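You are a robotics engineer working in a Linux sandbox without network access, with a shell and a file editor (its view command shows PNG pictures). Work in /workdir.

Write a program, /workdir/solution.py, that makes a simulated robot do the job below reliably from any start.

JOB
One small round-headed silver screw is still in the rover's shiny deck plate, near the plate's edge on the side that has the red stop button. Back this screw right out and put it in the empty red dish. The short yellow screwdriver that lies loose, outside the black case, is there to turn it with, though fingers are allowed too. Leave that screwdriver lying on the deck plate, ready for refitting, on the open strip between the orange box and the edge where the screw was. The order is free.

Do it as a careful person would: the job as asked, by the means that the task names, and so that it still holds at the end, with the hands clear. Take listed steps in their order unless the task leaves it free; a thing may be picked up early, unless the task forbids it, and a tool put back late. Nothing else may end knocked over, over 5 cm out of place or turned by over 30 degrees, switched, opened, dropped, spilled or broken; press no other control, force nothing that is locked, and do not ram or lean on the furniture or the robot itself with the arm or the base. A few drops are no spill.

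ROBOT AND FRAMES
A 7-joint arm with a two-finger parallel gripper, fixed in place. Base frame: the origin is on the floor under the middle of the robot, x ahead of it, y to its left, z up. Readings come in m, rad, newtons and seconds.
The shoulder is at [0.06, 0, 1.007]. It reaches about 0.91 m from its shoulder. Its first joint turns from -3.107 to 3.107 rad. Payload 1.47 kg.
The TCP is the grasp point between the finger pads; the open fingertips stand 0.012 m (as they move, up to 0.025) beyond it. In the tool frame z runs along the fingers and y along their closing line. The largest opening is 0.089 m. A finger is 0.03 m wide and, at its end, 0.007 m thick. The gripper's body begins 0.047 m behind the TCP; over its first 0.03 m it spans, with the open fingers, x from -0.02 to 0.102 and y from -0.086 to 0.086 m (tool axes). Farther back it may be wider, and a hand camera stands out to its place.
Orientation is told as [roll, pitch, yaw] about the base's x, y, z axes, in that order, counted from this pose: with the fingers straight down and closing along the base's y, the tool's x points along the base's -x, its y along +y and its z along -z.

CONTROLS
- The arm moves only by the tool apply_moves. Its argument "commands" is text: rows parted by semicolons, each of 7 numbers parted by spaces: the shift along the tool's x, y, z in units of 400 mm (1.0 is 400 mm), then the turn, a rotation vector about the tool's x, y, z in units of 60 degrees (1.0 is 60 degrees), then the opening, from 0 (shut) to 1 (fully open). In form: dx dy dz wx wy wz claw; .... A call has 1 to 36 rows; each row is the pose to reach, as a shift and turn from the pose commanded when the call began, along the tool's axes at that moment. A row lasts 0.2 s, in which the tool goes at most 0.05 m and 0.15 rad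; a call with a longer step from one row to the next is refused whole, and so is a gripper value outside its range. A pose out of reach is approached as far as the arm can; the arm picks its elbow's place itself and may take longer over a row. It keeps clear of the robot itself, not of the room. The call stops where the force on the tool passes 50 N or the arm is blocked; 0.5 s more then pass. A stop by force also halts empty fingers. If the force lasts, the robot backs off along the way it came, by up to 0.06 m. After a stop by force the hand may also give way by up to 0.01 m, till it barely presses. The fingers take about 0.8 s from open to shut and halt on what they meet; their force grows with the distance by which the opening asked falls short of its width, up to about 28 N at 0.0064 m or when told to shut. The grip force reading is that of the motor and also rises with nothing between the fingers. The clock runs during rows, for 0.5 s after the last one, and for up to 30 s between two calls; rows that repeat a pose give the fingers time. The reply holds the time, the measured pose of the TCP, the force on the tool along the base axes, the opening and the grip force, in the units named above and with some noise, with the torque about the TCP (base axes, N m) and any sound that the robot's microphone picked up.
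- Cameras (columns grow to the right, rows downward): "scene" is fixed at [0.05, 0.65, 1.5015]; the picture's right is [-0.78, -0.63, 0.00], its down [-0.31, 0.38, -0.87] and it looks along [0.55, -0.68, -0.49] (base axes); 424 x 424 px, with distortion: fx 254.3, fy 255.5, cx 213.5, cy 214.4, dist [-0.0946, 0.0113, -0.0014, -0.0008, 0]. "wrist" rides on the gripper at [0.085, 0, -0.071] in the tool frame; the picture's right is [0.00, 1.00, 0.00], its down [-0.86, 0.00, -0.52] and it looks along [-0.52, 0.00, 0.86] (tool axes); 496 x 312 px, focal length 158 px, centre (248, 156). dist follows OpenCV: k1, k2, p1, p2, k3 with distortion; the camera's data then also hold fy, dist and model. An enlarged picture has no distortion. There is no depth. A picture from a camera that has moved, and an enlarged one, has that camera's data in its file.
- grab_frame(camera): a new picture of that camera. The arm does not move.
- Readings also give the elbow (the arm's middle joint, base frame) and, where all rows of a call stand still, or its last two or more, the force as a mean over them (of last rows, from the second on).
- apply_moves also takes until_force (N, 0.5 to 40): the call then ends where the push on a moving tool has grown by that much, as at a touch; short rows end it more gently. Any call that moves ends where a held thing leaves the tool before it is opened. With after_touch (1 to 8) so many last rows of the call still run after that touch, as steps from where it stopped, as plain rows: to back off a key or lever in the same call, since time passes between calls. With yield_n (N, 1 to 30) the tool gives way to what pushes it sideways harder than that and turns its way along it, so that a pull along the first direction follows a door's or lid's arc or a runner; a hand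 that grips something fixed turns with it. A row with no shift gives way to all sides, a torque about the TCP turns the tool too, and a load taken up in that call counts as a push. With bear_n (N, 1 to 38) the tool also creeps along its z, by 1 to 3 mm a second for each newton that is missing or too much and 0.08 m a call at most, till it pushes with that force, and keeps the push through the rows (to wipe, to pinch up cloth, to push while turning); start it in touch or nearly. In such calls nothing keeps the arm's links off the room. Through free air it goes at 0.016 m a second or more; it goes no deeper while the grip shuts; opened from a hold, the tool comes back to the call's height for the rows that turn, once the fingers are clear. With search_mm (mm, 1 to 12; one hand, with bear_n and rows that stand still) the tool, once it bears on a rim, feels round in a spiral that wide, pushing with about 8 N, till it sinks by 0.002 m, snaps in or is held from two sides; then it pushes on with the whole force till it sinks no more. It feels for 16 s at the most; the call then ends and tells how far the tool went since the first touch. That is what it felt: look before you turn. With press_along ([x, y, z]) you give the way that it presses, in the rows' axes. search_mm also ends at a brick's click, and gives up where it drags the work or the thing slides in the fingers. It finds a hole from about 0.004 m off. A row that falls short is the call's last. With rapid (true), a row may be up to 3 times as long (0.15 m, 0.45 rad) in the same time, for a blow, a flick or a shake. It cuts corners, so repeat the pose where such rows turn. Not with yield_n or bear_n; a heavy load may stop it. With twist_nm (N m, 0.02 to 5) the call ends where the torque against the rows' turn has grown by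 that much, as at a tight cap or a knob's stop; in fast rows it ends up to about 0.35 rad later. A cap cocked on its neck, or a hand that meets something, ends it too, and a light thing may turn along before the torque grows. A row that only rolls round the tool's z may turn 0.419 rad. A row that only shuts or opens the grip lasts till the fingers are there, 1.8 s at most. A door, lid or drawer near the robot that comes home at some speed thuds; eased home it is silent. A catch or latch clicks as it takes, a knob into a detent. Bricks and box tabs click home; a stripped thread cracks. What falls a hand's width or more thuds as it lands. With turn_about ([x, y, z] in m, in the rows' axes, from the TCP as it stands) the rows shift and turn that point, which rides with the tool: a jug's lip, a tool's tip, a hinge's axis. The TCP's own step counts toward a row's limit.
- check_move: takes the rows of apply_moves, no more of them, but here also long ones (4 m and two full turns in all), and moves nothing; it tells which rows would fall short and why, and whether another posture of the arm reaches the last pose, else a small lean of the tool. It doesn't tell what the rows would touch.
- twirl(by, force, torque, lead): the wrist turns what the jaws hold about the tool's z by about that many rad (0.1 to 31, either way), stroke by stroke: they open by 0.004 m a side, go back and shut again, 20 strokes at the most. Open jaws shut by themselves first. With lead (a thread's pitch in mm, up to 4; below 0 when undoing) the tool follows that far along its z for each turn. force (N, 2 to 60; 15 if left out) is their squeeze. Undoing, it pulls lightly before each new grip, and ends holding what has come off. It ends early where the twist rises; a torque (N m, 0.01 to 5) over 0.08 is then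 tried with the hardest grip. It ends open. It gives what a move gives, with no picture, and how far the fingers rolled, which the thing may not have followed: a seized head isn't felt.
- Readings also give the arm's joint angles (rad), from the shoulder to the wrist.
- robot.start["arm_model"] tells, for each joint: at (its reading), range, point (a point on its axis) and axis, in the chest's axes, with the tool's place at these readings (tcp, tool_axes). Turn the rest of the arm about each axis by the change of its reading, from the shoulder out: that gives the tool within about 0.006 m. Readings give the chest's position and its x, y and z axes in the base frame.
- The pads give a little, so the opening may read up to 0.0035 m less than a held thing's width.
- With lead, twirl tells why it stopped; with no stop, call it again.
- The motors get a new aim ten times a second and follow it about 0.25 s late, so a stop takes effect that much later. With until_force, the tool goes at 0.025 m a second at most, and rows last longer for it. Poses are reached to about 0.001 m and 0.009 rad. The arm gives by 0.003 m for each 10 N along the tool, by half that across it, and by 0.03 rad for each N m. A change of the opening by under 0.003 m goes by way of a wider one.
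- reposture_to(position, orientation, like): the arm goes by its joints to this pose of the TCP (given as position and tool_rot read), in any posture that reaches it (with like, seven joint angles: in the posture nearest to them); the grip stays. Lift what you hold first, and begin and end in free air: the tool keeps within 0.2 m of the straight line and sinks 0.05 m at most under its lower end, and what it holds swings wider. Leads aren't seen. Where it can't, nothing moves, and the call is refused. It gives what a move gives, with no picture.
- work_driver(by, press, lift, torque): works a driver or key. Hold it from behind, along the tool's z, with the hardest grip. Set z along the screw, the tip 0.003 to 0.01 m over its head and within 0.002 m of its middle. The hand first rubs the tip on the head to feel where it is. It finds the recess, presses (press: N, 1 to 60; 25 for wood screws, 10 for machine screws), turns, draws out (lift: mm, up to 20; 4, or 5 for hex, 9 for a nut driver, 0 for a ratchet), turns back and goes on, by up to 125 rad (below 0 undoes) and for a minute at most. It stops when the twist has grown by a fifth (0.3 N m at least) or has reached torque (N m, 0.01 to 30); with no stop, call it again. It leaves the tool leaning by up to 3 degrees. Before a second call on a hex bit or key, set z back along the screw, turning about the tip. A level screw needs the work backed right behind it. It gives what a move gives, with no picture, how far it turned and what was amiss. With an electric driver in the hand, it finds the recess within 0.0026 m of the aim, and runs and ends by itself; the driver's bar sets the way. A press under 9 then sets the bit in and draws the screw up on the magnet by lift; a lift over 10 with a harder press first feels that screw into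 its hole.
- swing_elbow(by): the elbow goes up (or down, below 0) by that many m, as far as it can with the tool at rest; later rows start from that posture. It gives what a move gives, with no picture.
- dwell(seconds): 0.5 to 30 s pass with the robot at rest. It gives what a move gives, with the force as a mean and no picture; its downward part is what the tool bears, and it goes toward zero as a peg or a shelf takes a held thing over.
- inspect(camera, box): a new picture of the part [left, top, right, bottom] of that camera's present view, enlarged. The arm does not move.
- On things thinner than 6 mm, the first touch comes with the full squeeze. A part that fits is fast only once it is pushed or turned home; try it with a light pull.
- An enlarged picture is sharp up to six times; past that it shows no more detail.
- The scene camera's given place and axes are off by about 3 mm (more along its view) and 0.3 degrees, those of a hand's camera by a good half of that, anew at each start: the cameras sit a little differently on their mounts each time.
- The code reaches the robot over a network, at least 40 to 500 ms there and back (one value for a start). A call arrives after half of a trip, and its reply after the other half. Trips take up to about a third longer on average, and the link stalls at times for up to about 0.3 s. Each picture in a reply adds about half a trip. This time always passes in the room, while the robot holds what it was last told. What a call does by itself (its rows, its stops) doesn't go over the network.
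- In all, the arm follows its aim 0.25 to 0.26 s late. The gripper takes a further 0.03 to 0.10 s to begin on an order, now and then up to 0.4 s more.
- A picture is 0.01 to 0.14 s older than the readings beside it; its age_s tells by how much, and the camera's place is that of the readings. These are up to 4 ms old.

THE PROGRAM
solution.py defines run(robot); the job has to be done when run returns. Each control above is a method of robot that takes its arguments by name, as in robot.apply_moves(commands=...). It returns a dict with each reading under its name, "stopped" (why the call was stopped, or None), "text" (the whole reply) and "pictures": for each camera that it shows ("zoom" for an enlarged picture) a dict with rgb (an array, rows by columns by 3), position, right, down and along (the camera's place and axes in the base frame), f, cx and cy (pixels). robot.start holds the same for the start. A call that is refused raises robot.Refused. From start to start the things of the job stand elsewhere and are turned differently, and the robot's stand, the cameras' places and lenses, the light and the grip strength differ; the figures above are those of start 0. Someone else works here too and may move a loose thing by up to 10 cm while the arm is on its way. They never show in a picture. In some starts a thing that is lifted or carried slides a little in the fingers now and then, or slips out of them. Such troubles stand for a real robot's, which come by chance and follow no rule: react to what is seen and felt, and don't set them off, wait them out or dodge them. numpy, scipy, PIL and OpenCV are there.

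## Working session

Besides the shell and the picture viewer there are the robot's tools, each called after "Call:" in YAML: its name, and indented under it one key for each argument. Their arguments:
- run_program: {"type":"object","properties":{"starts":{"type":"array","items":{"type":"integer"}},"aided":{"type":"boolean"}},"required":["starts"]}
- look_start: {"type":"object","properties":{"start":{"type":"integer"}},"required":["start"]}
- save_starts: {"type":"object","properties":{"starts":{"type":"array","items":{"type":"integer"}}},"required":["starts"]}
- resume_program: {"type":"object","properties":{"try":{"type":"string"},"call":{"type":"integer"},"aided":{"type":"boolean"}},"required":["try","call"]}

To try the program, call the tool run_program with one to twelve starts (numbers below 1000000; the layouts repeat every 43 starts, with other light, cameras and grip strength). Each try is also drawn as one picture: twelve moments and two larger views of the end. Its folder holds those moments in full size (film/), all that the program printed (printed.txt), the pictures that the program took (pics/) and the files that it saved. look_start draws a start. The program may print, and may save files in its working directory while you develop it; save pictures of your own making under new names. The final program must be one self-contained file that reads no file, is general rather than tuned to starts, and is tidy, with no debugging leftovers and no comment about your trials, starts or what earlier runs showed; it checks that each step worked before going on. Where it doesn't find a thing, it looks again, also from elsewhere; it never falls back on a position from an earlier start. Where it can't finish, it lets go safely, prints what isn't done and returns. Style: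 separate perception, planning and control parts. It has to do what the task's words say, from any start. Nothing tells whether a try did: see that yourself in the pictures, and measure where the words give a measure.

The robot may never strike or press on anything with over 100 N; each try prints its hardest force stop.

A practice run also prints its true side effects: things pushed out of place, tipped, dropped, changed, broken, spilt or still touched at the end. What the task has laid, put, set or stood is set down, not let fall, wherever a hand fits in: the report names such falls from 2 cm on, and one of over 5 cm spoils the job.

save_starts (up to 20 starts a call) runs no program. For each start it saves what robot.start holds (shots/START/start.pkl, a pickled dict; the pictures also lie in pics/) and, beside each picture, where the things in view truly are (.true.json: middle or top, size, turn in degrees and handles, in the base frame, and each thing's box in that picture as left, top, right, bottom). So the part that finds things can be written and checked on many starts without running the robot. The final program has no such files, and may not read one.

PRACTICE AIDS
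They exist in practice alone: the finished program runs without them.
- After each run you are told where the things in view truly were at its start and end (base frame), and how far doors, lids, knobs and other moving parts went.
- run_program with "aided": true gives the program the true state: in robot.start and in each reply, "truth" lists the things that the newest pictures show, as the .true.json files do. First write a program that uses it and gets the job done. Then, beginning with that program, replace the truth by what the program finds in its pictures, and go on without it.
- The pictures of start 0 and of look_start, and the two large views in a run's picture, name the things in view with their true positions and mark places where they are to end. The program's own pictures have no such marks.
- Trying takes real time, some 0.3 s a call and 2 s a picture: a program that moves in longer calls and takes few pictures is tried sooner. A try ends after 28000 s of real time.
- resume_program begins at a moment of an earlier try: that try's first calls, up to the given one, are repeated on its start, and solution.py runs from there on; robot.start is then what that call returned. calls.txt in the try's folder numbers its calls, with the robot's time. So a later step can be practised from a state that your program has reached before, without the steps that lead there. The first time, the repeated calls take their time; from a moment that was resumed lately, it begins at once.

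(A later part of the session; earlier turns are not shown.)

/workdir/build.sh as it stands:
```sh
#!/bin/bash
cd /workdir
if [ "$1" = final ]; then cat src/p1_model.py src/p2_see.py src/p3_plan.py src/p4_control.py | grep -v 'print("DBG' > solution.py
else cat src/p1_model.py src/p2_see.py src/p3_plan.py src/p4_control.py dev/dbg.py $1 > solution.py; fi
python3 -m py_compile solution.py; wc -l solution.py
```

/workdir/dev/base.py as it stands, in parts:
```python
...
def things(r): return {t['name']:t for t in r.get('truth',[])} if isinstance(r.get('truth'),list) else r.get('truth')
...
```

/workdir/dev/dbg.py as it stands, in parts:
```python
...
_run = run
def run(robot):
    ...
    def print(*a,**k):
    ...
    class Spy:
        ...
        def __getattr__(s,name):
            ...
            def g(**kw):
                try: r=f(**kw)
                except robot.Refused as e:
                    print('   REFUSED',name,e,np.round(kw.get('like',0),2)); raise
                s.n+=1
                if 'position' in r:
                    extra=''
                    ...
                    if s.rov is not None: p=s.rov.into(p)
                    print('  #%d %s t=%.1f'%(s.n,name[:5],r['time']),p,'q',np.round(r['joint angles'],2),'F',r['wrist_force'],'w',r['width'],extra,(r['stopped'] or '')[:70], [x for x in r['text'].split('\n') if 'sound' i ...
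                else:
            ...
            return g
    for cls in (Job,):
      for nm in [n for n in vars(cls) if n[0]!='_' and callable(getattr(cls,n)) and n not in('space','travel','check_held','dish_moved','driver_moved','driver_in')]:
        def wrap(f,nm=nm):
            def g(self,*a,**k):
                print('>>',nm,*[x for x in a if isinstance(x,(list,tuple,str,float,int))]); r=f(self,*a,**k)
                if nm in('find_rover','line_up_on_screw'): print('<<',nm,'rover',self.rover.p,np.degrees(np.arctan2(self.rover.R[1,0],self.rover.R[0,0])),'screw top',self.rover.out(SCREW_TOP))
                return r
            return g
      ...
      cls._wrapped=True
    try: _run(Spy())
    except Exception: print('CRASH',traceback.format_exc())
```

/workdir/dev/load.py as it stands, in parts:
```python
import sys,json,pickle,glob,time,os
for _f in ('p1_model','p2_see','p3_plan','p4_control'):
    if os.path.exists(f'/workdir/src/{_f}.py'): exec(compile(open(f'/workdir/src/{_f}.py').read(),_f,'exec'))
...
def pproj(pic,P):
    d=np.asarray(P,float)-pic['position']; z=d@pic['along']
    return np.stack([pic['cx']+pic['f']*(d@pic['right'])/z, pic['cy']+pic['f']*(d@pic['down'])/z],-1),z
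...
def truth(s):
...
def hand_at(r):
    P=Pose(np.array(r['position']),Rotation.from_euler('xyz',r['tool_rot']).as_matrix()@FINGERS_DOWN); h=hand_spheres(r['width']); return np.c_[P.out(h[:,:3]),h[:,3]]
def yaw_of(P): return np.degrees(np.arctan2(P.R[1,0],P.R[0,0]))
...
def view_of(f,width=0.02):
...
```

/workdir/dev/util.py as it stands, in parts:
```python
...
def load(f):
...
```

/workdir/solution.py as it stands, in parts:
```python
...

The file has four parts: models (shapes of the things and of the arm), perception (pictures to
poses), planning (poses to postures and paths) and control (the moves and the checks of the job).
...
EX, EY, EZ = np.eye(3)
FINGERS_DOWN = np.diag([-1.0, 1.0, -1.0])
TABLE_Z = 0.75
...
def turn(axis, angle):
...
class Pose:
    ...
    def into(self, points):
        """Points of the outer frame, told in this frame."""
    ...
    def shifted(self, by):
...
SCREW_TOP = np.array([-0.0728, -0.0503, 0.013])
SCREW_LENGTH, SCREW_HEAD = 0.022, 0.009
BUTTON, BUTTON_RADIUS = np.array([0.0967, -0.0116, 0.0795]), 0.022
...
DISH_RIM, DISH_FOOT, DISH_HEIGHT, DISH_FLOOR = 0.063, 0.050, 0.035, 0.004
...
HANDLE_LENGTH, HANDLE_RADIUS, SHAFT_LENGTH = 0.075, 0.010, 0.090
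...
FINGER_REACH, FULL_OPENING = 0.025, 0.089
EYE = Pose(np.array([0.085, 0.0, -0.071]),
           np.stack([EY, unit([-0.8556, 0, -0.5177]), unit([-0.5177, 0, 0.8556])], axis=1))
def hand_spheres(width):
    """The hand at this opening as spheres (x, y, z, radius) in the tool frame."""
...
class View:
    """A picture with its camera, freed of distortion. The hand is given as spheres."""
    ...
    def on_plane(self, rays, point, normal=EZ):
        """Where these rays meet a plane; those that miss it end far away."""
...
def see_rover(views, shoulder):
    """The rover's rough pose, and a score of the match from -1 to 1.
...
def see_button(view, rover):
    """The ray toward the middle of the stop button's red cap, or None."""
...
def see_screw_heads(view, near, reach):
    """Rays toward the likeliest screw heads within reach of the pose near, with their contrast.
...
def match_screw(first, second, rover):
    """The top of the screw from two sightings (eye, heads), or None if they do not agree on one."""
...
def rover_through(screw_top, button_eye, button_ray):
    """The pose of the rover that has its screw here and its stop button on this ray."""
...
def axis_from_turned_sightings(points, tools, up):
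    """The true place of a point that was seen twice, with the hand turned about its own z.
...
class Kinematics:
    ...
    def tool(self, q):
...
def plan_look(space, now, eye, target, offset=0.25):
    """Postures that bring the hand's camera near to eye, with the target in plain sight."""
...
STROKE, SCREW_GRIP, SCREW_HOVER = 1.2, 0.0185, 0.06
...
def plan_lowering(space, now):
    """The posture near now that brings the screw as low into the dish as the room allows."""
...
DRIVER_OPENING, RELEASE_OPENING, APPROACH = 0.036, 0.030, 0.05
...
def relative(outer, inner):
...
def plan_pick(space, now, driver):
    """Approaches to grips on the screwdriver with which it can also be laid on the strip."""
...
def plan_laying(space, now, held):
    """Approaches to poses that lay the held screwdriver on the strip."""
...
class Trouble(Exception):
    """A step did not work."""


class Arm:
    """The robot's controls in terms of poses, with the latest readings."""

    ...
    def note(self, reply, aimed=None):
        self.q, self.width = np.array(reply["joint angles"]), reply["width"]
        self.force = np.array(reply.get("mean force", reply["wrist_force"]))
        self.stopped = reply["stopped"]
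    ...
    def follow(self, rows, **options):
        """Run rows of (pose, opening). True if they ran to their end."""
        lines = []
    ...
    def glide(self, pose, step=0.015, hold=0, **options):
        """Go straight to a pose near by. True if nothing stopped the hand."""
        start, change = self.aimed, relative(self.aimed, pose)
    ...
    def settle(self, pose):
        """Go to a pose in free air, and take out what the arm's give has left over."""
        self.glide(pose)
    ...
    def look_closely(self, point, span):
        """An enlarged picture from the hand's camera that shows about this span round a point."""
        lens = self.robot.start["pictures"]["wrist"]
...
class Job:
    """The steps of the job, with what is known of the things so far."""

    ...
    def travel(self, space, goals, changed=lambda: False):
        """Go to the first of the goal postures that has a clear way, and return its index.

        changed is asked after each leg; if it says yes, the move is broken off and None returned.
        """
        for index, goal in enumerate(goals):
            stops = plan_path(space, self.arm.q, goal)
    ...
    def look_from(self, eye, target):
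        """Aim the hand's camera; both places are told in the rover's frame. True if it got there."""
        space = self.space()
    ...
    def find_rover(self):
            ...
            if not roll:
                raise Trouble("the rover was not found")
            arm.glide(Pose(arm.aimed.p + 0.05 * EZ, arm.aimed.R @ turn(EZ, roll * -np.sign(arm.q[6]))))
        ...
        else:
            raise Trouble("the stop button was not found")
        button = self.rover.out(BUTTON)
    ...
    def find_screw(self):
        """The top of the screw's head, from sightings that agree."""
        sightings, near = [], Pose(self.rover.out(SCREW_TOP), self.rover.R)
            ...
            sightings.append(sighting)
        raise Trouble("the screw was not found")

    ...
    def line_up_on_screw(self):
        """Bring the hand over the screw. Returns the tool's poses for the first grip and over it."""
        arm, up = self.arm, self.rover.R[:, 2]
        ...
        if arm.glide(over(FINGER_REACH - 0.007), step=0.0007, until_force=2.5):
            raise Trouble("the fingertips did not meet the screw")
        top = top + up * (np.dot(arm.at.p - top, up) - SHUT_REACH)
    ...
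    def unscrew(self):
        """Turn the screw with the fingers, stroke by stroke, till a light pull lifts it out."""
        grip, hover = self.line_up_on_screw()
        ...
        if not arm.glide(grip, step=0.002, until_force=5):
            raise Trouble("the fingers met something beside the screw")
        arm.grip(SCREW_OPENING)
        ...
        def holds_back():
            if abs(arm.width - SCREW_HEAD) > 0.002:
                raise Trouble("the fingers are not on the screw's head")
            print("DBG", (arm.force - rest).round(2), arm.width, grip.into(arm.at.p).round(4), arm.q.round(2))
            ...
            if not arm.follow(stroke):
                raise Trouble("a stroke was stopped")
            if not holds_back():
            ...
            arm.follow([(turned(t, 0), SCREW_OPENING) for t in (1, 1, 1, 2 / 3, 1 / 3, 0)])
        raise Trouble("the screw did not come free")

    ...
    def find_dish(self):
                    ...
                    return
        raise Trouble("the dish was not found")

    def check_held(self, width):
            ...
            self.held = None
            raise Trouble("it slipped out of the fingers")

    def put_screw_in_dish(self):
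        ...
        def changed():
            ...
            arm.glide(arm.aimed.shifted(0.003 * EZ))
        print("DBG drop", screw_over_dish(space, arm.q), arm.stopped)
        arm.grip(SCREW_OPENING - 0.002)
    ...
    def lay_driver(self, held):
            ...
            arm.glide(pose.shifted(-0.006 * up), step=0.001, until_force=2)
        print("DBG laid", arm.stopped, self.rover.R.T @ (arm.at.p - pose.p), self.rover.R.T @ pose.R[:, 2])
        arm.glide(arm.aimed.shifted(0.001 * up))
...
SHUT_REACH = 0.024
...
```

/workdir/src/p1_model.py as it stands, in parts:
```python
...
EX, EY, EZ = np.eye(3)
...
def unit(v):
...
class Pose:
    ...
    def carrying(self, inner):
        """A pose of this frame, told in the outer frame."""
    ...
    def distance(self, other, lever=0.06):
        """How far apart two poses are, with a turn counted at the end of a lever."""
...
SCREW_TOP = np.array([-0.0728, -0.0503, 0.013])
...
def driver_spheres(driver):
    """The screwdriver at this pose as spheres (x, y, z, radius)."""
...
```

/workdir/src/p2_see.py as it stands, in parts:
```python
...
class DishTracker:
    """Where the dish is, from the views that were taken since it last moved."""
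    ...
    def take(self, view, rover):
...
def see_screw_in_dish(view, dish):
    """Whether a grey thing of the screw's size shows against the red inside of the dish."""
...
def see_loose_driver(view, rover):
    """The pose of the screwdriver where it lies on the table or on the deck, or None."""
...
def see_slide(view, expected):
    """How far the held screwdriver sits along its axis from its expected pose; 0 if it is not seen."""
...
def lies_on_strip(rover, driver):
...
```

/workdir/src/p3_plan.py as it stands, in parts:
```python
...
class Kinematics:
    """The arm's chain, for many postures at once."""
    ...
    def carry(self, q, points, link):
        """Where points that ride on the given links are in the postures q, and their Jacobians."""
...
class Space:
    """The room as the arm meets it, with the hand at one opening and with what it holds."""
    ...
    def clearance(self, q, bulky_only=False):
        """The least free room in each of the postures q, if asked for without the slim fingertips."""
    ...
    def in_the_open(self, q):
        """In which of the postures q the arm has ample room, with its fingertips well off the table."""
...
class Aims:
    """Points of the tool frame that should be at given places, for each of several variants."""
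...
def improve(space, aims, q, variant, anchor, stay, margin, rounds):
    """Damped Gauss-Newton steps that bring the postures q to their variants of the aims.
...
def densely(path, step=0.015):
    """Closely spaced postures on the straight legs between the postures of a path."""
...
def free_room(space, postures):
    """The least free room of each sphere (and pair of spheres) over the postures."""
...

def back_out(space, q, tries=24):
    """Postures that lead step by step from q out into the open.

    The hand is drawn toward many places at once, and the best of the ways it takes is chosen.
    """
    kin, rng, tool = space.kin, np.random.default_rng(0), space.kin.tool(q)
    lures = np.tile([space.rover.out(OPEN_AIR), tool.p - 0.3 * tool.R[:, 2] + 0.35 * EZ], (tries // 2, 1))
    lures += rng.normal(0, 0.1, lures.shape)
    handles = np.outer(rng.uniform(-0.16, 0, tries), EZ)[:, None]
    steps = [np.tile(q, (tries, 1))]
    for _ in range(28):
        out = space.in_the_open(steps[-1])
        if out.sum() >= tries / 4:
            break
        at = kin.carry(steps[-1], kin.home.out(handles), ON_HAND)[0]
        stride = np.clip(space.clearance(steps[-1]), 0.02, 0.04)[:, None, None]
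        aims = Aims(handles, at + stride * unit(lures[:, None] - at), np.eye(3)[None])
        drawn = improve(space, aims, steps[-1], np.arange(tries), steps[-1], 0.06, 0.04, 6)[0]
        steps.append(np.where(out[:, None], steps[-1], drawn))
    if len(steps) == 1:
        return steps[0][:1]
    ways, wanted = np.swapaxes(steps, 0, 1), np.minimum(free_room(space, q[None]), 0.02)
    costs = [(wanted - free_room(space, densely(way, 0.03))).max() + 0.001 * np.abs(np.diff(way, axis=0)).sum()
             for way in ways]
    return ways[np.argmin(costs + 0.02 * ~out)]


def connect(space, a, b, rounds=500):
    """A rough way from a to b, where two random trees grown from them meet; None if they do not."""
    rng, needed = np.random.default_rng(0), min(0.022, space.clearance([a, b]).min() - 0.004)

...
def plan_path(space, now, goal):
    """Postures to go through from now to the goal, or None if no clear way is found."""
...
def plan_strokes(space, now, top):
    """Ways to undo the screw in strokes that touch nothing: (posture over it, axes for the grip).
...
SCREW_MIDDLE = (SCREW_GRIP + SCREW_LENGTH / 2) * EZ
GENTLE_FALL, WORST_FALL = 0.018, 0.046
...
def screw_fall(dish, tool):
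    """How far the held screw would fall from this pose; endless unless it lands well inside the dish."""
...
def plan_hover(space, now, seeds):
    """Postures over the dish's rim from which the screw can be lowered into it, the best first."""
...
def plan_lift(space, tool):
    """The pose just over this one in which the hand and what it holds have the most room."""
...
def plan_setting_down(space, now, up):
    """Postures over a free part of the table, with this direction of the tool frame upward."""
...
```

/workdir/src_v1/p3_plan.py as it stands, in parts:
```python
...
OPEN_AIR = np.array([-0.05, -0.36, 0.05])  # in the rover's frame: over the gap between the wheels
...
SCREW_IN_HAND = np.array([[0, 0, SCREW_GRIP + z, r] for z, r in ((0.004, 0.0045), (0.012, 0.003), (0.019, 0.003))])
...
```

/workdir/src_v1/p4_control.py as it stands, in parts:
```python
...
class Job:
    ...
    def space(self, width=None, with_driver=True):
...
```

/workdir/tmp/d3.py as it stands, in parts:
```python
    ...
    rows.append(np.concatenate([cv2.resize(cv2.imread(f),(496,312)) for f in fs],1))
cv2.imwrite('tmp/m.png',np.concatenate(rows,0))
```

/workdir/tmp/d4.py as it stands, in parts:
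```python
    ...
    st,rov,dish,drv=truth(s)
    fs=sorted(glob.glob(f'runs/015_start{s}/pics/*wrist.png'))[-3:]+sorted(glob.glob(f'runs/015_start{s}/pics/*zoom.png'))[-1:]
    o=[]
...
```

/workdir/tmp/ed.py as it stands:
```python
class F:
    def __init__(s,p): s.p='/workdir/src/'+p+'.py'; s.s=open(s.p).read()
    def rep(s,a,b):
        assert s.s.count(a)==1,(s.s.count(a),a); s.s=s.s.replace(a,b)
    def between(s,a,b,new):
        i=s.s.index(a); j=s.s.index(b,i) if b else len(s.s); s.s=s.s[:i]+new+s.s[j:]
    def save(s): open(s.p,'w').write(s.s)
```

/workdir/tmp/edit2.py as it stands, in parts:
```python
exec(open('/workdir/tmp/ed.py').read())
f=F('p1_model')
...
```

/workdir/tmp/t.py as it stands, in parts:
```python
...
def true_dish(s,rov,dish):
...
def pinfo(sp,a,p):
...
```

View /workdir/tmp/a.png

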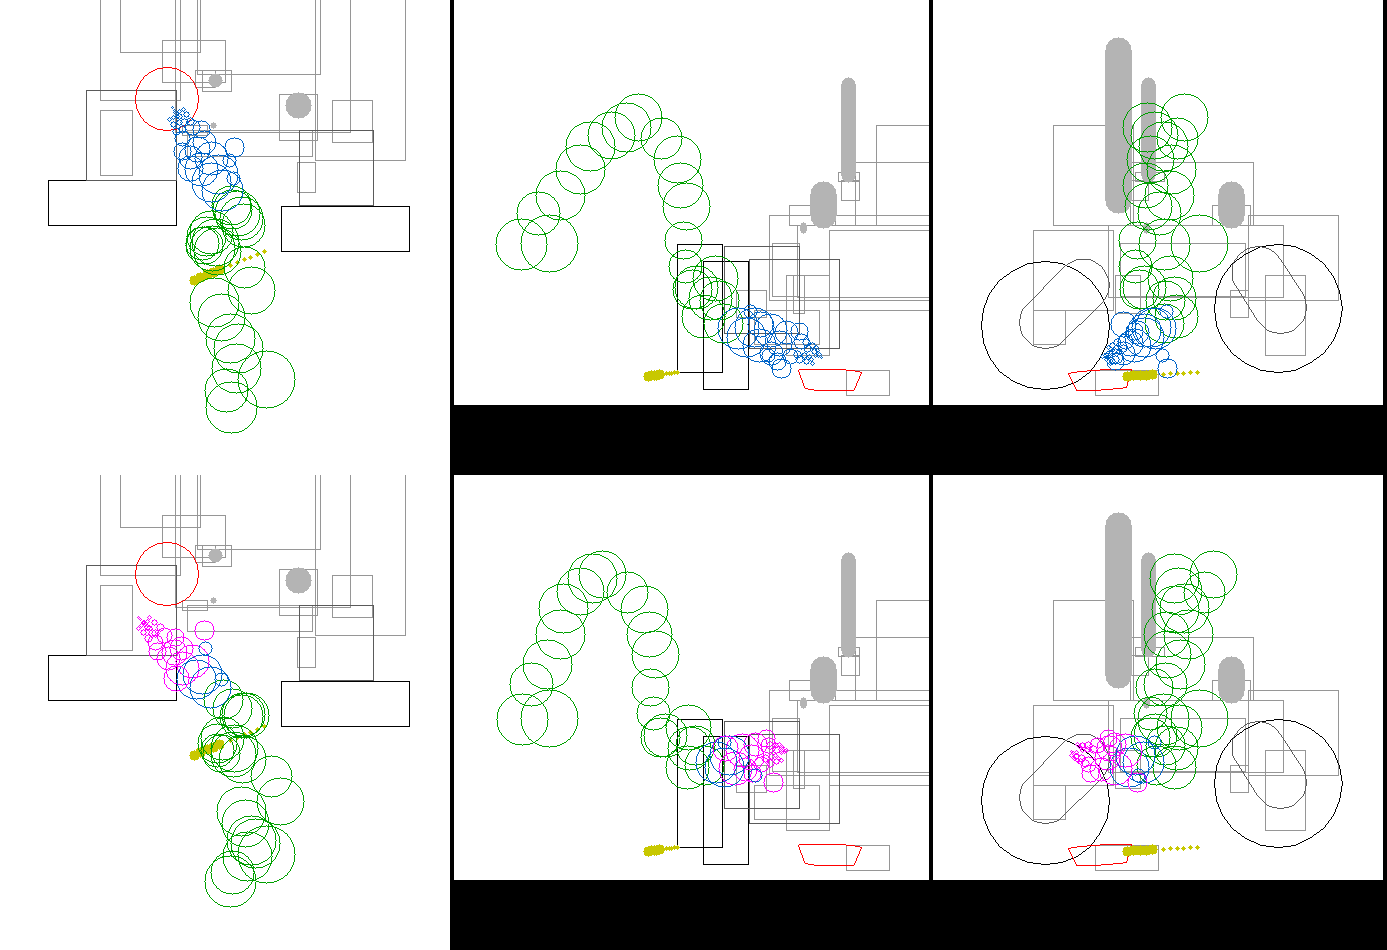

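```bash
cd /workdir && cat > tmp/e.py <<'E'
exec(open('/workdir/tmp/ed.py').read())
f=F('p3_plan')
f.between('def back_out(','def connect(','''def back_out(space, q, tries=24):
    """Postures that lead step by step from q out into the open.

    The hand is drawn back along its own axis and then up, in many ways at once; the best is taken.
    """
    kin, rng = space.kin, np.random.default_rng(0)
    handles = np.outer(rng.uniform(-0.16, 0, tries), EZ)[:, None]
    patience, drift = rng.uniform(0, 14, (tries, 1)), rng.normal(0, 0.3, (tries, 3))
    steps = [np.tile(q, (tries, 1))]
    for k in range(30):
        out = space.in_the_open(steps[-1])
        if out.sum() >= tries / 6:
            break
        at, behind = (kin.carry(steps[-1], kin.home.out(handles - back * EZ), ON_HAND)[0][:, 0] for back in (0, 1))
        onward = unit(space.rover.out(OPEN_AIR) - at) + 0.7 * EZ
        share = np.clip((patience - k) / 4, 0, 1)
        stride = np.clip(space.clearance(steps[-1]), 0.02, 0.04)[:, None]
        targets = at + stride * unit(share * (behind - at) + (1 - share) * onward + drift)
        drawn = improve(space, Aims(handles, targets[:, None], np.eye(3)[None]), steps[-1], np.arange(tries),
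                        steps[-1], 0.06, np.minimum(stride + 0.008, 0.045), 6)[0]
        steps.append(np.where(out[:, None], steps[-1], drawn))
    if len(steps) == 1:
        return steps[0][:1]
    ways, wanted = np.swapaxes(steps, 0, 1), np.minimum(free_room(space, q[None]), 0.02)
    costs = [(wanted - free_room(space, densely(way, 0.03))).max() + 0.001 * np.abs(np.diff(way, axis=0)).sum()
             for way in ways]
    return ways[np.argmin(costs + 0.02 * ~out - 0.3 * np.minimum(space.clearance(steps[-1]), 0.035))]


''')
f.save()
E
python3 tmp/e.py; cat > tmp/u.py <<'E'
exec(open('dev/load.py').read()); exec(open('dev/viz.py').read())
exec(open('tmp/t.py').read().split('for s in map')[0].split('\n',1)[1])
for s in map(int,sys.argv[1:]):
    st,rov,dish,drv=truth(s); dish=true_dish(s,rov,dish); kin=Kinematics(st); now=np.array(st['joint angles'])
    sp=Space(kin,rov,0.02); q=plan_strokes(sp,now,rov.out(SCREW_TOP))[0][0]
    sp=Space(kin,rov,0.018,dish=dish,loose=driver_spheres(drv),held=SCREW_IN_HAND)
    for h in plan_hover(sp,q,600)[:4]:
        t=time.time(); B=back_out(sp,h); t1=time.time()-t
        print(s,h.round(2),'out',sp.in_the_open(B[-1:]),len(B),'%.3f %.3f'%(sp.clearance(densely(B)).min(),sp.clearance(densely(B),True).min()),'%.1f'%t1,pinfo(sp,q,plan_path(sp,q,h)),'%.1f'%(time.time()-t-t1))
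E
export OMP_NUM_THREADS=1; (timeout 550 python3 tmp/u.py 2 3 0 > tmp/a.txt 2>&1 & timeout 550 python3 tmp/u.py 10 11 14 4 > tmp/b.txt 2>&1; wait); cat tmp/a.txt tmp/b.txt
```

```text
2 [ 0.68  0.45 -0.44  2.43  2.73  1.07 -0.55] out [ True] 12 0.010 0.014 1.6 legs 10 len 4.4 room 0.010/0.012 3.9
2 [-0.7   0.65  0.89  2.35  2.76  0.75 -1.15] out [ True] 13 0.010 0.014 2.2 legs 10 len 4.5 room 0.010/0.012 4.9
2 [ 0.29  0.42 -0.08  2.43  2.73  1.05 -1.99] out [ True] 11 0.011 0.020 2.0 legs 9 len 4.3 room 0.011/0.012 4.2
2 [ 1.52  0.91 -1.16  2.48  2.84  1.15  0.25] out [ True] 13 0.008 0.015 2.2 legs 14 len 7.6 room 0.008/0.012 8.0
3 [-0.16  1.52  1.14  2.12 -1.23  0.02  2.01] out [ True] 9 0.016 0.021 1.6 legs 7 len 2.8 room 0.011/0.014 4.6
3 [0.06 0.97 1.11 2.1  1.22 0.3  0.03] out [ True] 10 0.015 0.020 1.1 legs 7 len 3.6 room 0.014/0.014 3.5
3 [ 0.43  0.66  0.65  2.07  1.55  0.68 -0.06] out [ True] 10 0.016 0.020 1.3 legs 9 len 3.7 room 0.014/0.014 3.8
3 [ 1.81  0.78 -0.91  2.12  2.08  1.43  0.11] out [ True] 9 0.016 0.020 1.2 legs 7 len 2.9 room 0.014/0.014 3.2
0 [ 2.58 -0.56 -2.35  2.25 -2.09  1.1  -0.34] out [ True] 8 0.025 0.025 0.8 legs 5 len 2.3 room 0.015/0.015 3.0
0 [ 0.99  0.63 -0.89  2.18 -1.76  0.43 -0.11] out [ True] 8 0.025 0.025 1.4 legs 7 len 3.0 room 0.015/0.015 3.5
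0 [ 1.35  1.21 -1.21  2.38 -0.04 -0.25 -1.32] out [ True] 8 0.025 0.025 1.1 legs 10 len 4.8 room 0.015/0.015 5.2
0 [ 1.32  1.17 -1.09  2.36  0.4  -0.28 -1.73] out [ True] 8 0.025 0.025 1.4 legs 8 len 3.5 room 0.015/0.015 3.2
10 [ 1.31  1.19  0.22  1.07 -1.23  1.92  2.44] out [ True] 9 0.013 0.019 1.1 legs 6 len 3.5 room 0.010/0.010 2.9
10 [ 1.47  1.18 -0.09  1.09 -0.99  1.79  2.35] out [ True] 9 0.011 0.020 0.9 legs 7 len 3.7 room 0.010/0.010 2.9
10 [ 1.43  1.31 -0.05  0.84 -0.99  1.93  2.3 ] out [ True] 9 0.012 0.020 1.1 legs 7 len 3.8 room 0.010/0.010 2.5
10 [-0.36  0.95  0.91  2.    0.84  0.8  -0.04] out [False] 31 0.011 0.014 4.4 NO PATH 19.2
11 [ 0.68  1.24  0.04  0.63 -0.62  1.07  1.73] out [ True] 6 0.015 0.015 0.5 legs 5 len 3.3 room 0.011/0.011 2.2
11 [ 0.59  1.25  0.33  0.63 -0.9   1.12  1.8 ] out [ True] 6 0.015 0.015 0.6 legs 5 len 3.3 room 0.012/0.012 2.5
11 [ 0.67  1.24  0.07  0.62 -0.64  1.09 -1.17] out [ True] 6 0.016 0.016 0.7 legs 5 len 1.5 room 0.011/0.011 2.9
11 [ 0.59  1.25  0.33  0.62 -0.9   1.14 -1.11] out [ True] 6 0.017 0.017 0.7 legs 4 len 1.4 room 0.011/0.011 2.3
14 [ 1.06  0.63 -0.93  2.23 -0.71  0.43 -0.68] out [ True] 9 0.027 0.027 1.3 legs 5 len 2.5 room 0.015/0.015 2.8
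14 [ 1.31  0.91 -1.13  2.27  0.02  0.32 -1.19] out [ True] 9 0.027 0.027 1.4 legs 5 len 2.6 room 0.015/0.015 3.0
14 [ 1.23  0.79 -1.08  2.26 -0.32  0.34 -0.95] out [ True] 9 0.027 0.027 1.2 legs 4 len 2.4 room 0.015/0.015 2.9
14 [ 0.76  0.48 -0.61  2.19 -1.02  0.59 -0.49] out [ True] 8 0.027 0.027 0.9 legs 6 len 2.5 room 0.015/0.015 2.4
4 [ 1.02  0.4  -0.73  2.35 -2.25  0.54  0.06] out [ True] 8 0.023 0.023 1.3 legs 5 len 2.6 room 0.012/0.012 2.8
4 [ 1.42  0.77 -1.13  2.27 -2.55  0.3   0.79] out [ True] 9 0.025 0.025 0.9 legs 8 len 3.4 room 0.012/0.012 4.7
4 [ 1.23  0.54 -0.94  2.32 -2.33  0.45  0.4 ] out [ True] 8 0.025 0.025 1.3 legs 9 len 3.0 room 0.012/0.012 4.6
4 [ 1.59  1.27 -1.27  2.53 -0.19 -0.47 -1.13] out [ True] 7 0.024 0.024 0.8 legs 8 len 4.0 room 0.012/0.012 3.0
```

```bash
cd /workdir && cat > src/p4_control.py <<'E'


# ======================================================================================
# Control
# ======================================================================================

SCREW_OPENING, DROP_OPENING = 0.02, 0.018

# Where the hand's camera looks from and what it looks at, in the rover's frame.
BUTTON_LOOKS = ([0.06, -0.14, 0.25], [0.0, -0.17, 0.24], [0.12, -0.12, 0.28])
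SCREW_LOOKS = ([-0.01, -0.13, 0.21], [-0.13, -0.13, 0.21], [-0.07, -0.17, 0.2], [-0.03, -0.1, 0.25],
               [-0.12, -0.1, 0.25])
DECK_LOOKS = (([-0.02, -0.16, 0.22], [-0.02, -0.01, 0.0]), ([-0.13, -0.12, 0.2], [-0.02, -0.01, 0.0]),
              ([0.08, -0.14, 0.22], [-0.02, -0.01, 0.0]))
TABLE_LOOKS = (([-0.05, -0.33, -0.03], [-0.05, -0.14, -0.32]), ([-0.03, -0.25, -0.14], [-0.15, -0.02, -0.32]),
               ([-0.08, -0.25, -0.15], [0.1, -0.1, -0.3]), ([-0.42, -0.1, 0.05], [-0.33, 0.05, -0.33]),
               ([0.0, -0.2, -0.21], [-0.25, 0.05, -0.31]), ([-0.3, -0.38, 0.05], [-0.4, -0.25, -0.32]),
               ([0.2, -0.42, 0.05], [0.3, -0.27, -0.3]))


class Trouble(Exception):
    """A step did not work."""


@dataclass
class Load:
    """A thing in the fingers, told in the tool's frame; the z of its pose is its upper side."""
    pose: Pose
    spheres: np.ndarray
    least_width: float


class Arm:
    """The robot's controls in terms of poses, with the latest readings."""

    def __init__(self, robot):
        self.robot, self.kin, self.opening = robot, Kinematics(robot.start), FULL_OPENING
        self.note(robot.start)

    def note(self, reply, aimed=None):
        self.q, self.width = np.array(reply["joint angles"]), reply["width"]
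        self.force = np.array(reply.get("mean force", reply["wrist_force"]))
        self.stopped = reply["stopped"]
        self.at = Pose(np.array(reply["position"]),
                       Rotation.from_euler("xyz", reply["tool_rot"]).as_matrix() @ FINGERS_DOWN)
        self.aimed = self.at if self.stopped or aimed is None else aimed

    def follow(self, rows, **options):
        """Run rows of (pose, opening). True if they ran to their end."""
        lines = []
        for pose, opening in rows:
            step = self.aimed.relative(pose)
            spin = Rotation.from_matrix(step.R).as_rotvec(degrees=True)
            lines.append(" ".join(f"{n:.6f}" for n in (*step.p / 0.4, *spin / 60, opening / FULL_OPENING)))
        try:
            self.note(self.robot.apply_moves(commands="; ".join(lines), **options), rows[-1][0])
        except self.robot.Refused as refusal:
            raise Trouble(f"the arm refused a move: {refusal}")
        self.opening = rows[-1][1]
        return not self.stopped

    def glide(self, pose, step=0.015, hold=0, **options):
        """Go straight to a pose near by. True if nothing stopped the hand."""
        start, change = self.aimed, self.aimed.relative(pose)
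        spin = Rotation.from_matrix(change.R).as_rotvec()
        count = int(min(30, 1 + max(np.linalg.norm(change.p) / step, np.linalg.norm(spin) / 0.13)))
        rows = [(start.carrying(Pose(t * change.p, Rotation.from_rotvec(t * spin).as_matrix())), self.opening)
                for t in np.linspace(0, 1, count + 1)[1:]]
        return self.follow(rows + rows[-1:] * hold, **options)

    def settle(self, pose, **options):
        """Go to a pose in free air, and take out what the arm's give has left over."""
        if not self.glide(pose, **options):
            return False
        self.aimed = self.at
        return self.glide(pose, hold=2)

    def grip(self, opening):
        self.follow([(self.aimed, opening)] * 3)

    def rest(self):
        self.note(self.robot.dwell(seconds=0.5), self.aimed)

    def swing(self, q, halvings=2):
        """Go straight by the joints to the posture q; where that is refused, in shorter legs."""
        pose = self.kin.tool(q)
        try:
            self.note(self.robot.reposture_to(
                position=pose.p.tolist(), like=q.tolist(),
                orientation=Rotation.from_matrix(pose.R @ FINGERS_DOWN).as_euler("xyz").tolist()), pose)
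        except self.robot.Refused:
            if halvings:
                self.swing((self.q + q) / 2, halvings - 1)
                self.swing(q, halvings - 1)
            else:
                self.glide(pose, until_force=8)
        if self.stopped:
            raise Trouble(f"the arm was stopped: {self.stopped}")

    def hand(self):
        spheres = hand_spheres(self.width)
        return np.c_[self.at.out(spheres[:, :3]), spheres[:, 3]]

    def look(self, camera="wrist"):
        return View(self.robot.grab_frame(camera=camera)["pictures"][camera], self.hand())

    def look_closely(self, point, span):
        """An enlarged picture from the hand's camera that shows about this span round a point."""
        lens = self.robot.start["pictures"]["wrist"]
        size = np.array(lens["rgb"].shape[1::-1], float)
        local = EYE.into(self.at.into(point))
        depth = max(local[2], 0.01)
        half = size / 2 * np.clip(lens["f"] * span / depth / size[1], 1 / 6, 0.9)
        middle = np.clip([lens["cx"], lens["cy"]] + lens["f"] * local[:2] / depth, half, size - half)
        reply = self.robot.inspect(camera="wrist", box=np.r_[middle - half, middle + half].tolist())
        return View(reply["pictures"]["zoom"], self.hand())


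class Job:
    """The steps of the job, with what is known of the things so far."""

    def __init__(self, robot):
        self.arm = Arm(robot)
        self.start_views = [View(robot.start["pictures"][name], self.arm.hand()) for name in ("scene", "wrist")]
        self.rover = self.driver = self.load = None
        self.dish, self.trail = DishTracker(), []

    # ---- moving and watching ----

    def space(self, width=None, with_driver=True, floor=TABLE_Z):
        return Space(self.arm.kin, self.rover, width or max(self.arm.width, 0.01), self.dish.pose,
                     driver_spheres(self.driver) if with_driver and self.driver is not None else None,
                     self.load and self.load.spheres, floor)

    def check_load(self):
        if self.load is not None and self.arm.width < self.load.least_width:
            self.load = None
            raise Trouble("it slipped out of the fingers")

    def travel(self, space, goals, changed=lambda: False):
        """Go to the first of the goal postures that has a clear way, and return its index.

        changed is asked after each leg; if it says yes, the move is broken off and None returned.
        Where the arm ends a leg in another posture than the planned one, the rest is planned anew.
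        """
        arm = self.arm
        for index, goal in enumerate(goals):
            for _ in range(4):
                stops = plan_path(space, arm.q, goal)
                if stops is None and self.retrace(space):
                    stops = plan_path(space, arm.q, goal)
                if stops is None:
                    break
                for q in stops:
                    self.trail.append(arm.q)
                    arm.swing(q)
                    self.check_load()
                    if changed():
                        return None
                    if q is not stops[-1] and np.abs(arm.q - q).max() > 0.2:
                        break
                else:
                    return index
        raise Trouble("there is no clear way for the arm")

    def retrace(self, space):
        """Go back the way the arm came till it is in the open. True if it moved."""
        length = len(self.trail)
        while self.trail and not space.in_the_open(self.arm.q[None])[0]:
            self.arm.swing(self.trail.pop())
        return len(self.trail) < length

    def look_from(self, eye, target):
        """Aim the hand's camera; both places are told in the rover's frame. True if it got there."""
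        space = self.space(floor=TABLE_Z + DISH_HEIGHT)
        try:
            self.travel(space, plan_look(space, self.arm.q, self.rover.out(eye), self.rover.out(target)))
        except Trouble:
            return False
        self.arm.rest()
        return True

    def watch(self, view=None):
        """Note where a view, or else a new one from the hand, shows the loose things."""
        view = view or self.arm.look()
        self.dish.take(view, self.rover)
        if self.load is None or self.load.spheres is SCREW_IN_HAND:
            self.driver = see_loose_driver(view, self.rover) or self.driver
        print("DBG watch", self.dish.pose and (self.rover.into(self.dish.pose.p), self.dish.pose.R[2, 2]), self.dish.sure, len(self.dish.views), self.driver and (self.rover.into(self.driver.out([0.045, 0, 0])), self.rover.relative(self.driver).R[:2, 0]))

    def search(self, looks, found):
        """Look from one place after another till something is found."""
        for eye, target in looks:
            if not found() and self.look_from(eye, target):
                self.watch()

    def let_go(self):
        """Set what the fingers hold down on the table."""
        arm = self.arm
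        if self.load is None:
            return
        space = self.space()
        self.travel(space, plan_setting_down(space, arm.q, self.load.pose.R[:, 2]))
        above = arm.aimed
        arm.glide(above.shifted(-0.075 * EZ), step=0.0025, until_force=2.5)
        arm.glide(arm.aimed.shifted(0.001 * EZ))
        arm.grip(arm.width + 0.012)
        self.load = None
        arm.glide(above)

    # ---- the rover ----

    def find_rover(self):
        arm, views = self.arm, self.start_views
        for roll in (0.8, -1.6, None):
            self.rover, score = see_rover(views, arm.kin.points[0])
            if score > 0.4:
                break
            if roll is None:
                raise Trouble("the rover was not found")
            arm.glide(Pose(arm.aimed.p + 0.05 * EZ, arm.aimed.R @ turn(EZ, roll * -np.sign(arm.q[6]))))
            views = [arm.look("scene"), arm.look()]
        arm.grip(SCREW_OPENING)
        for eye in BUTTON_LOOKS:
            if self.look_from(eye, BUTTON):
                view = arm.look_closely(self.rover.out(BUTTON), 0.16)
                ray = see_button(view, self.rover)
                if ray is not None:
                    break
        else:
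            raise Trouble("the stop button was not found")
        button = self.rover.out(BUTTON)
        self.rover = self.rover.shifted(view.on_plane(ray, button) - button)
        self.rover = rover_through(self.find_screw(), view.eye.p, ray)
        for view in views:
            self.watch(view)

    def find_screw(self):
        """The top of the screw's head, from sightings that agree."""
        sightings, near = [], Pose(self.rover.out(SCREW_TOP), self.rover.R)
        for eye in SCREW_LOOKS:
            if not self.look_from(eye, SCREW_TOP):
                continue
            view = self.arm.look_closely(near.p, 0.06)
            sighting = view.eye.p, see_screw_heads(view, near, 0.022)
            for earlier in sightings:
                top = match_screw(earlier, sighting, self.rover)
                if top is not None:
                    return top
            sightings.append(sighting)
        raise Trouble("the screw was not found")

    # ---- the screw ----

    def move_screw(self):
        self.search(TABLE_LOOKS, lambda: self.dish.sure)
        if self.dish.pose is None:
            raise Trouble("the dish was not found")
        for tries_left in (2, 1, 0):
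            try:
                self.unscrew()
                break
            except Trouble:
                self.arm.grip(SCREW_OPENING)
                self.arm.glide(self.arm.aimed.shifted(0.03 * self.rover.R[:, 2]), step=0.005)
                if not tries_left:
                    raise
                self.rover = self.rover.shifted(self.find_screw() - self.rover.out(SCREW_TOP))
        self.put_screw_in_dish()
        self.confirm_screw_in_dish()

    def line_up_on_screw(self):
        """Bring the hand over the screw. Returns the tool's poses for the first grip and over it."""
        arm, up = self.arm, self.rover.R[:, 2]
        top = self.rover.out(SCREW_TOP)
        space = self.space(SCREW_OPENING)
        ways = plan_strokes(space, arm.q, top)
        R = ways[self.travel(space, [q for q, _ in ways])][1]
        hover, points, tools = arm.aimed, [], []
        for roll in (-STROKE, 0):
            arm.glide(Pose(hover.p, hover.R @ turn(EZ, roll)), hold=1)
            view = arm.look_closely(top, 0.03)
            heads = see_screw_heads(view, Pose(top, self.rover.R), 0.007)
            if heads:
                points.append(view.on_plane(heads[0][0], top, up))
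                tools.append(arm.at)
        if len(points) == 2:
            top = axis_from_turned_sightings(points, tools, up)
        arm.grip(0.0)

        def over(height):
            return Pose(top - height * R[:, 2], R)

        arm.settle(over(FINGER_REACH + 0.006))
        if arm.glide(over(FINGER_REACH - 0.007), step=0.0007, until_force=2.5):
            arm.glide(over(FINGER_REACH + 0.006))
            raise Trouble("the fingertips did not meet the screw")
        top = top + up * (np.dot(arm.at.p - top, up) - SHUT_REACH)
        arm.glide(over(FINGER_REACH + 0.003))
        arm.grip(SCREW_OPENING)
        self.rover = self.rover.shifted(top - self.rover.out(SCREW_TOP))
        return over(SCREW_GRIP), hover

    def unscrew(self):
        """Turn the screw with the fingers, stroke by stroke, till a light pull lifts it out."""
        grip, hover = self.line_up_on_screw()
        arm, up = self.arm, self.rover.R[:, 2]
        arm.settle(grip.shifted(0.0095 * up))
        if not arm.glide(grip, step=0.002, until_force=5):
            raise Trouble("the fingers met something beside the screw")
        arm.grip(SCREW_OPENING)
        unloaded = arm.force

        def turned(share, lift):
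            return Pose(grip.p + lift * up, grip.R @ turn(EZ, -share * STROKE))

        def holds_back():
            if abs(arm.width - SCREW_HEAD) > 0.002:
                raise Trouble("the fingers are not on the screw's head")
            print("DBG", (arm.force - unloaded).round(2), arm.width, grip.into(arm.at.p).round(4))
            return abs(np.dot(arm.force - unloaded, up)) > 0.8

        for _ in range(60):
            if not arm.follow([(turned(t, 0.0015 * t), 0.0) for t in (0, 0, 1 / 3, 2 / 3, 1, 1, 1, 1)]):
                raise Trouble("a stroke was stopped")
            if not holds_back():
                arm.glide(turned(1, 0.004), hold=3)
                if not holds_back():
                    arm.glide(turned(1, 0.014), step=0.004)
                    arm.glide(Pose(hover.p, hover.R @ turn(EZ, -STROKE)))
                    self.load = Load(Pose(SCREW_MIDDLE, FINGERS_DOWN), SCREW_IN_HAND, 0.002)
                    return self.check_load()
            grip = grip.shifted(SCREW_PITCH * STROKE / (2 * np.pi) * up)
            arm.follow([(turned(t, 0), SCREW_OPENING) for t in (1, 1, 1, 2 / 3, 1 / 3, 0)])
        raise Trouble("the screw did not come free")

    def hover_over_dish(self, tolerance):
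        """Bring the screw over the dish. False if the dish turns out to be elsewhere."""
        arm = self.arm
        self.search(TABLE_LOOKS, lambda: self.dish.pose is not None)
        planned = self.dish.pose
        if planned is None:
            raise Trouble("the dish was not found")

        def moved(by):
            if np.linalg.norm(arm.at.p - planned.p) < 0.3:
                self.watch()
            return self.dish.pose is None or np.linalg.norm(
                self.dish.pose.out(DISH_HEIGHT * EZ) - planned.out(DISH_HEIGHT * EZ)) > by

        space = self.space(DROP_OPENING)
        near = np.linalg.norm(arm.at.p - planned.p) < 0.13
        goals = (plan_hover(space, arm.q, 0) if near else []) or plan_hover(space, arm.q, 600)
        if not goals:
            raise Trouble("the hand cannot reach into the dish")
        if self.travel(space, goals, lambda: moved(tolerance + 0.01)) is None:
            return False
        arm.rest()
        return not moved(tolerance)

    def put_screw_in_dish(self):
        arm = self.arm
        for attempt in range(10):
            if not self.hover_over_dish(0.005 + 0.001 * attempt):
                continue
            hover = arm.aimed
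            if not arm.glide(plan_lowering(self.space(DROP_OPENING), arm.q)[0], step=0.004, until_force=2.5):
                arm.glide(arm.aimed.shifted(0.003 * EZ))
            self.check_load()
            self.watch()
            print("DBG drop", self.dish.pose and (self.dish.pose.into(arm.at.out(SCREW_MIDDLE)), screw_fall(self.dish.pose, arm.at)))
            if self.dish.pose is not None and screw_fall(self.dish.pose, arm.at) < WORST_FALL:
                arm.grip(DROP_OPENING)
                arm.glide(hover, step=0.008)
                arm.grip(0.0)
                if arm.width < self.load.least_width:
                    self.load = None
                    return arm.grip(DROP_OPENING)
            arm.glide(hover, step=0.008)
        raise Trouble("the hand did not get into the dish")

    def confirm_screw_in_dish(self):
        dish = self.dish.pose
        for look in (None, *TABLE_LOOKS[:4]):
            if look is None or self.look_from(look[0], self.rover.into(dish.p)):
                if see_screw_in_dish(self.arm.look_closely(dish.p, 0.15), dish):
                    return
        print("The screw was let go in the dish, but it could not be seen there.")

    # ---- the screwdriver ----

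    def move_driver(self):
        trouble = Trouble("it did not stay in place")
        for _ in range(8):
            on_deck = self.rover.into(self.arm.at.p)[2] > 0
            self.search(DECK_LOOKS + TABLE_LOOKS if on_deck else TABLE_LOOKS + DECK_LOOKS,
                        lambda: self.driver is not None)
            if self.driver is None:
                raise Trouble("it was not found")
            if lies_on_strip(self.rover, self.driver):
                return
            try:
                self.pick_driver()
                self.lay_driver()
            except Trouble as latest:
                print("DBG trouble", latest)
                trouble = latest
                self.let_go()
                self.arm.grip(DRIVER_OPENING)
                self.driver = see_loose_driver(self.arm.look(), self.rover)
        raise trouble

    def pick_driver(self):
        """Grip the screwdriver across its handle and lift it."""
        arm, planned = self.arm, self.driver

        def moved():
            if np.linalg.norm(arm.at.p - planned.p) < 0.2:
                self.driver = see_loose_driver(arm.look(), self.rover) or self.driver
            return planned.distance(self.driver) > 0.015

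        approaches = plan_pick(self.space(DRIVER_OPENING, with_driver=False), arm.q, planned)
        taken = self.travel(self.space(DRIVER_OPENING), [q for q, _ in approaches], moved)
        if taken is None:
            raise Trouble("it was moved")
        arm.grip(DRIVER_OPENING)
        above, grip_on_driver = arm.aimed, planned.relative(approaches[taken][1])
        for height in (0.035, 0.025):
            grip = self.driver.carrying(grip_on_driver)
            arm.settle(grip.shifted(-height * grip.R[:, 2]), until_force=4)
            seen = see_loose_driver(arm.look(), self.rover)
            if seen is None or planned.distance(seen) > 0.02:
                arm.glide(above)
                raise Trouble("it was moved")
            self.driver = seen
        grip = self.driver.carrying(grip_on_driver)
        if not arm.glide(grip, step=0.003, until_force=3):
            arm.glide(arm.aimed.shifted(0.0015 * EZ))
        if np.linalg.norm(arm.at.p - grip.p) < 0.006:
            arm.grip(0.0)
        if abs(arm.width - 2 * HANDLE_RADIUS) > 0.004:
            arm.grip(DRIVER_OPENING)
            arm.glide(above, step=0.008)
            raise Trouble("the fingers did not close on its handle")
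        held = arm.at.relative(self.driver)
        held.p[1] = 0
        self.load, self.driver = Load(held, driver_spheres(held), 0.012), None
        self.note_slide()
        arm.glide(plan_lift(self.space(), arm.aimed), step=0.006)
        self.check_load()

    def note_slide(self):
        """Look at how the screwdriver sits in the fingers. True if it has slid."""
        slide = see_slide(self.arm.look(), self.arm.at.carrying(self.load.pose))
        print("DBG slide", slide, self.load.pose.p, self.arm.width)
        if abs(slide) > 0.007:
            held = self.load.pose.carrying(Pose(slide * EX, np.eye(3)))
            self.load = Load(held, driver_spheres(held), self.load.least_width)
        return abs(slide) > 0.007

    def lay_driver(self):
        """Lay the held screwdriver on the strip, by touch, and take the hand away."""
        arm, up = self.arm, self.rover.R[:, 2]
        for _ in range(3):
            space = self.space(RELEASE_OPENING)
            approaches = plan_laying(space, arm.q, self.load.pose)
            pose = approaches[self.travel(space, [q for q, _ in approaches])][1]
            arm.rest()
            if not self.note_slide():
                break
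        arm.glide(pose.shifted(0.012 * up), step=0.005, until_force=3)
        for _ in range(3):
            self.check_load()
            arm.glide(pose.shifted(-0.006 * up), step=0.001, until_force=2)
            if np.dot(arm.at.p - pose.p, up) < 0.004:
                break
        print("DBG laid", self.rover.R.T @ (arm.at.p - pose.p), self.rover.R.T @ pose.R[:, 2])
        if np.dot(arm.at.p - pose.p, up) > 0.012:
            arm.glide(arm.aimed.shifted(0.01 * up), step=0.005)
            raise Trouble("something is in the way on the deck")
        arm.glide(arm.aimed.shifted(0.001 * up))
        arm.grip(RELEASE_OPENING)
        self.load, self.driver = None, arm.at.carrying(self.load.pose)
        arm.glide(arm.aimed.shifted(-0.025 * pose.R[:, 2]), step=0.005)
        self.withdraw()
        self.driver = see_loose_driver(arm.look(), self.rover)

    def withdraw(self):
        """Take the hand clear of everything."""
        return any(self.look_from(*look) for look in DECK_LOOKS)


def attempt(step, otherwise):
    """Run a step; if it does not work, say what is left undone. True if it worked."""
    try:
        step()
    except Trouble as trouble:
        print(f"Not done: {otherwise} ({trouble}).")
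        return False
    return True


def run(robot):
    job = Job(robot)
    if not attempt(job.find_rover, "neither the screw nor the screwdriver has been moved"):
        return
    for step, otherwise in ((job.move_screw, "the screw is not in the dish"),
                            (job.move_driver, "the screwdriver is not on the strip")):
        if not attempt(step, otherwise) and not attempt(job.let_go, "the fingers still hold it"):
            return
    if not job.space().in_the_open(job.arm.q[None])[0]:
        job.withdraw()
E
cat > tmp/e.py <<'E'
exec(open('/workdir/tmp/ed.py').read())
f=F('p1_model')
f.rep("SCREW_LENGTH, SCREW_HEAD = 0.022, 0.009","SCREW_LENGTH, SCREW_HEAD, SCREW_PITCH = 0.022, 0.009, 0.0008")
f.save()
s=open('/workdir/dev/dbg.py').read()
s=s.replace("('space','travel','check_held','dish_moved','driver_moved','driver_in')","('space','travel','check_load','watch','search','note_slide')")
s=s.replace("r=f(self,*a,**k)\n","r=f(self,*a,**k)\n                if nm=='look_from' and not r: print('look failed',*a)\n")
s=s.replace("    try: _run(Spy())","""    if not hasattr(Trouble,'_w'):
        Trouble._w=True
        def ini(self,*a): Exception.__init__(self,*a); print('trouble:',*[str(x)[:90] for x in a]) if 'stay in place' not in str(a) else None
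        Trouble.__init__=ini
    try: _run(Spy())""")
open('/workdir/dev/dbg.py','w').write(s)
E
python3 tmp/e.py; ./build.sh; python3 -m pyflakes solution.py 2>/dev/null | head; cat > tmp/d5.py <<'E'
exec(open('dev/load.py').read())
ims=[]
for s in (0,4,5,6,7,8,9,15,16,17,18):
    st,rov,dish,drv=truth(s)
    fs=sorted(glob.glob(f'runs/015_start{s}/pics/*zoom.png')); f=fs[5]; v=view_of(f)
    r=see_screw_in_dish(v,dish); 
    e=[see_screw_in_dish(view_of(g),dish) for g in sorted(glob.glob(f'runs/015_start{s}/pics/*wrist.png'))[1:4]]
    print(s,r,'empty:',e); im=cv2.resize(cv2.imread(f),(397,250)); cv2.putText(im,f'{s} {r}',(5,20),0,0.7,(255,255,255),2); ims.append(im)
ims.append(ims[0]*0)
cv2.imwrite('tmp/m.png',np.concatenate([np.concatenate(ims[i:i+4],1) for i in range(0,12,4)],0))
E
timeout 200 python3 tmp/d5.py
```

```text
1748 solution.py
0 False empty: [False, False, False]
4 True empty: [False, False, True]
5 True empty: [True, True, True]
6 False empty: [True, False, True]
7 False empty: [False, False, True]
8 True empty: [True, False, True]
9 True empty: [False, True, False]
15 False empty: [True, True, True]
16 True empty: [True, True, True]
17 True empty: [True, False, False]
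18 True empty: [True, False, True]
```

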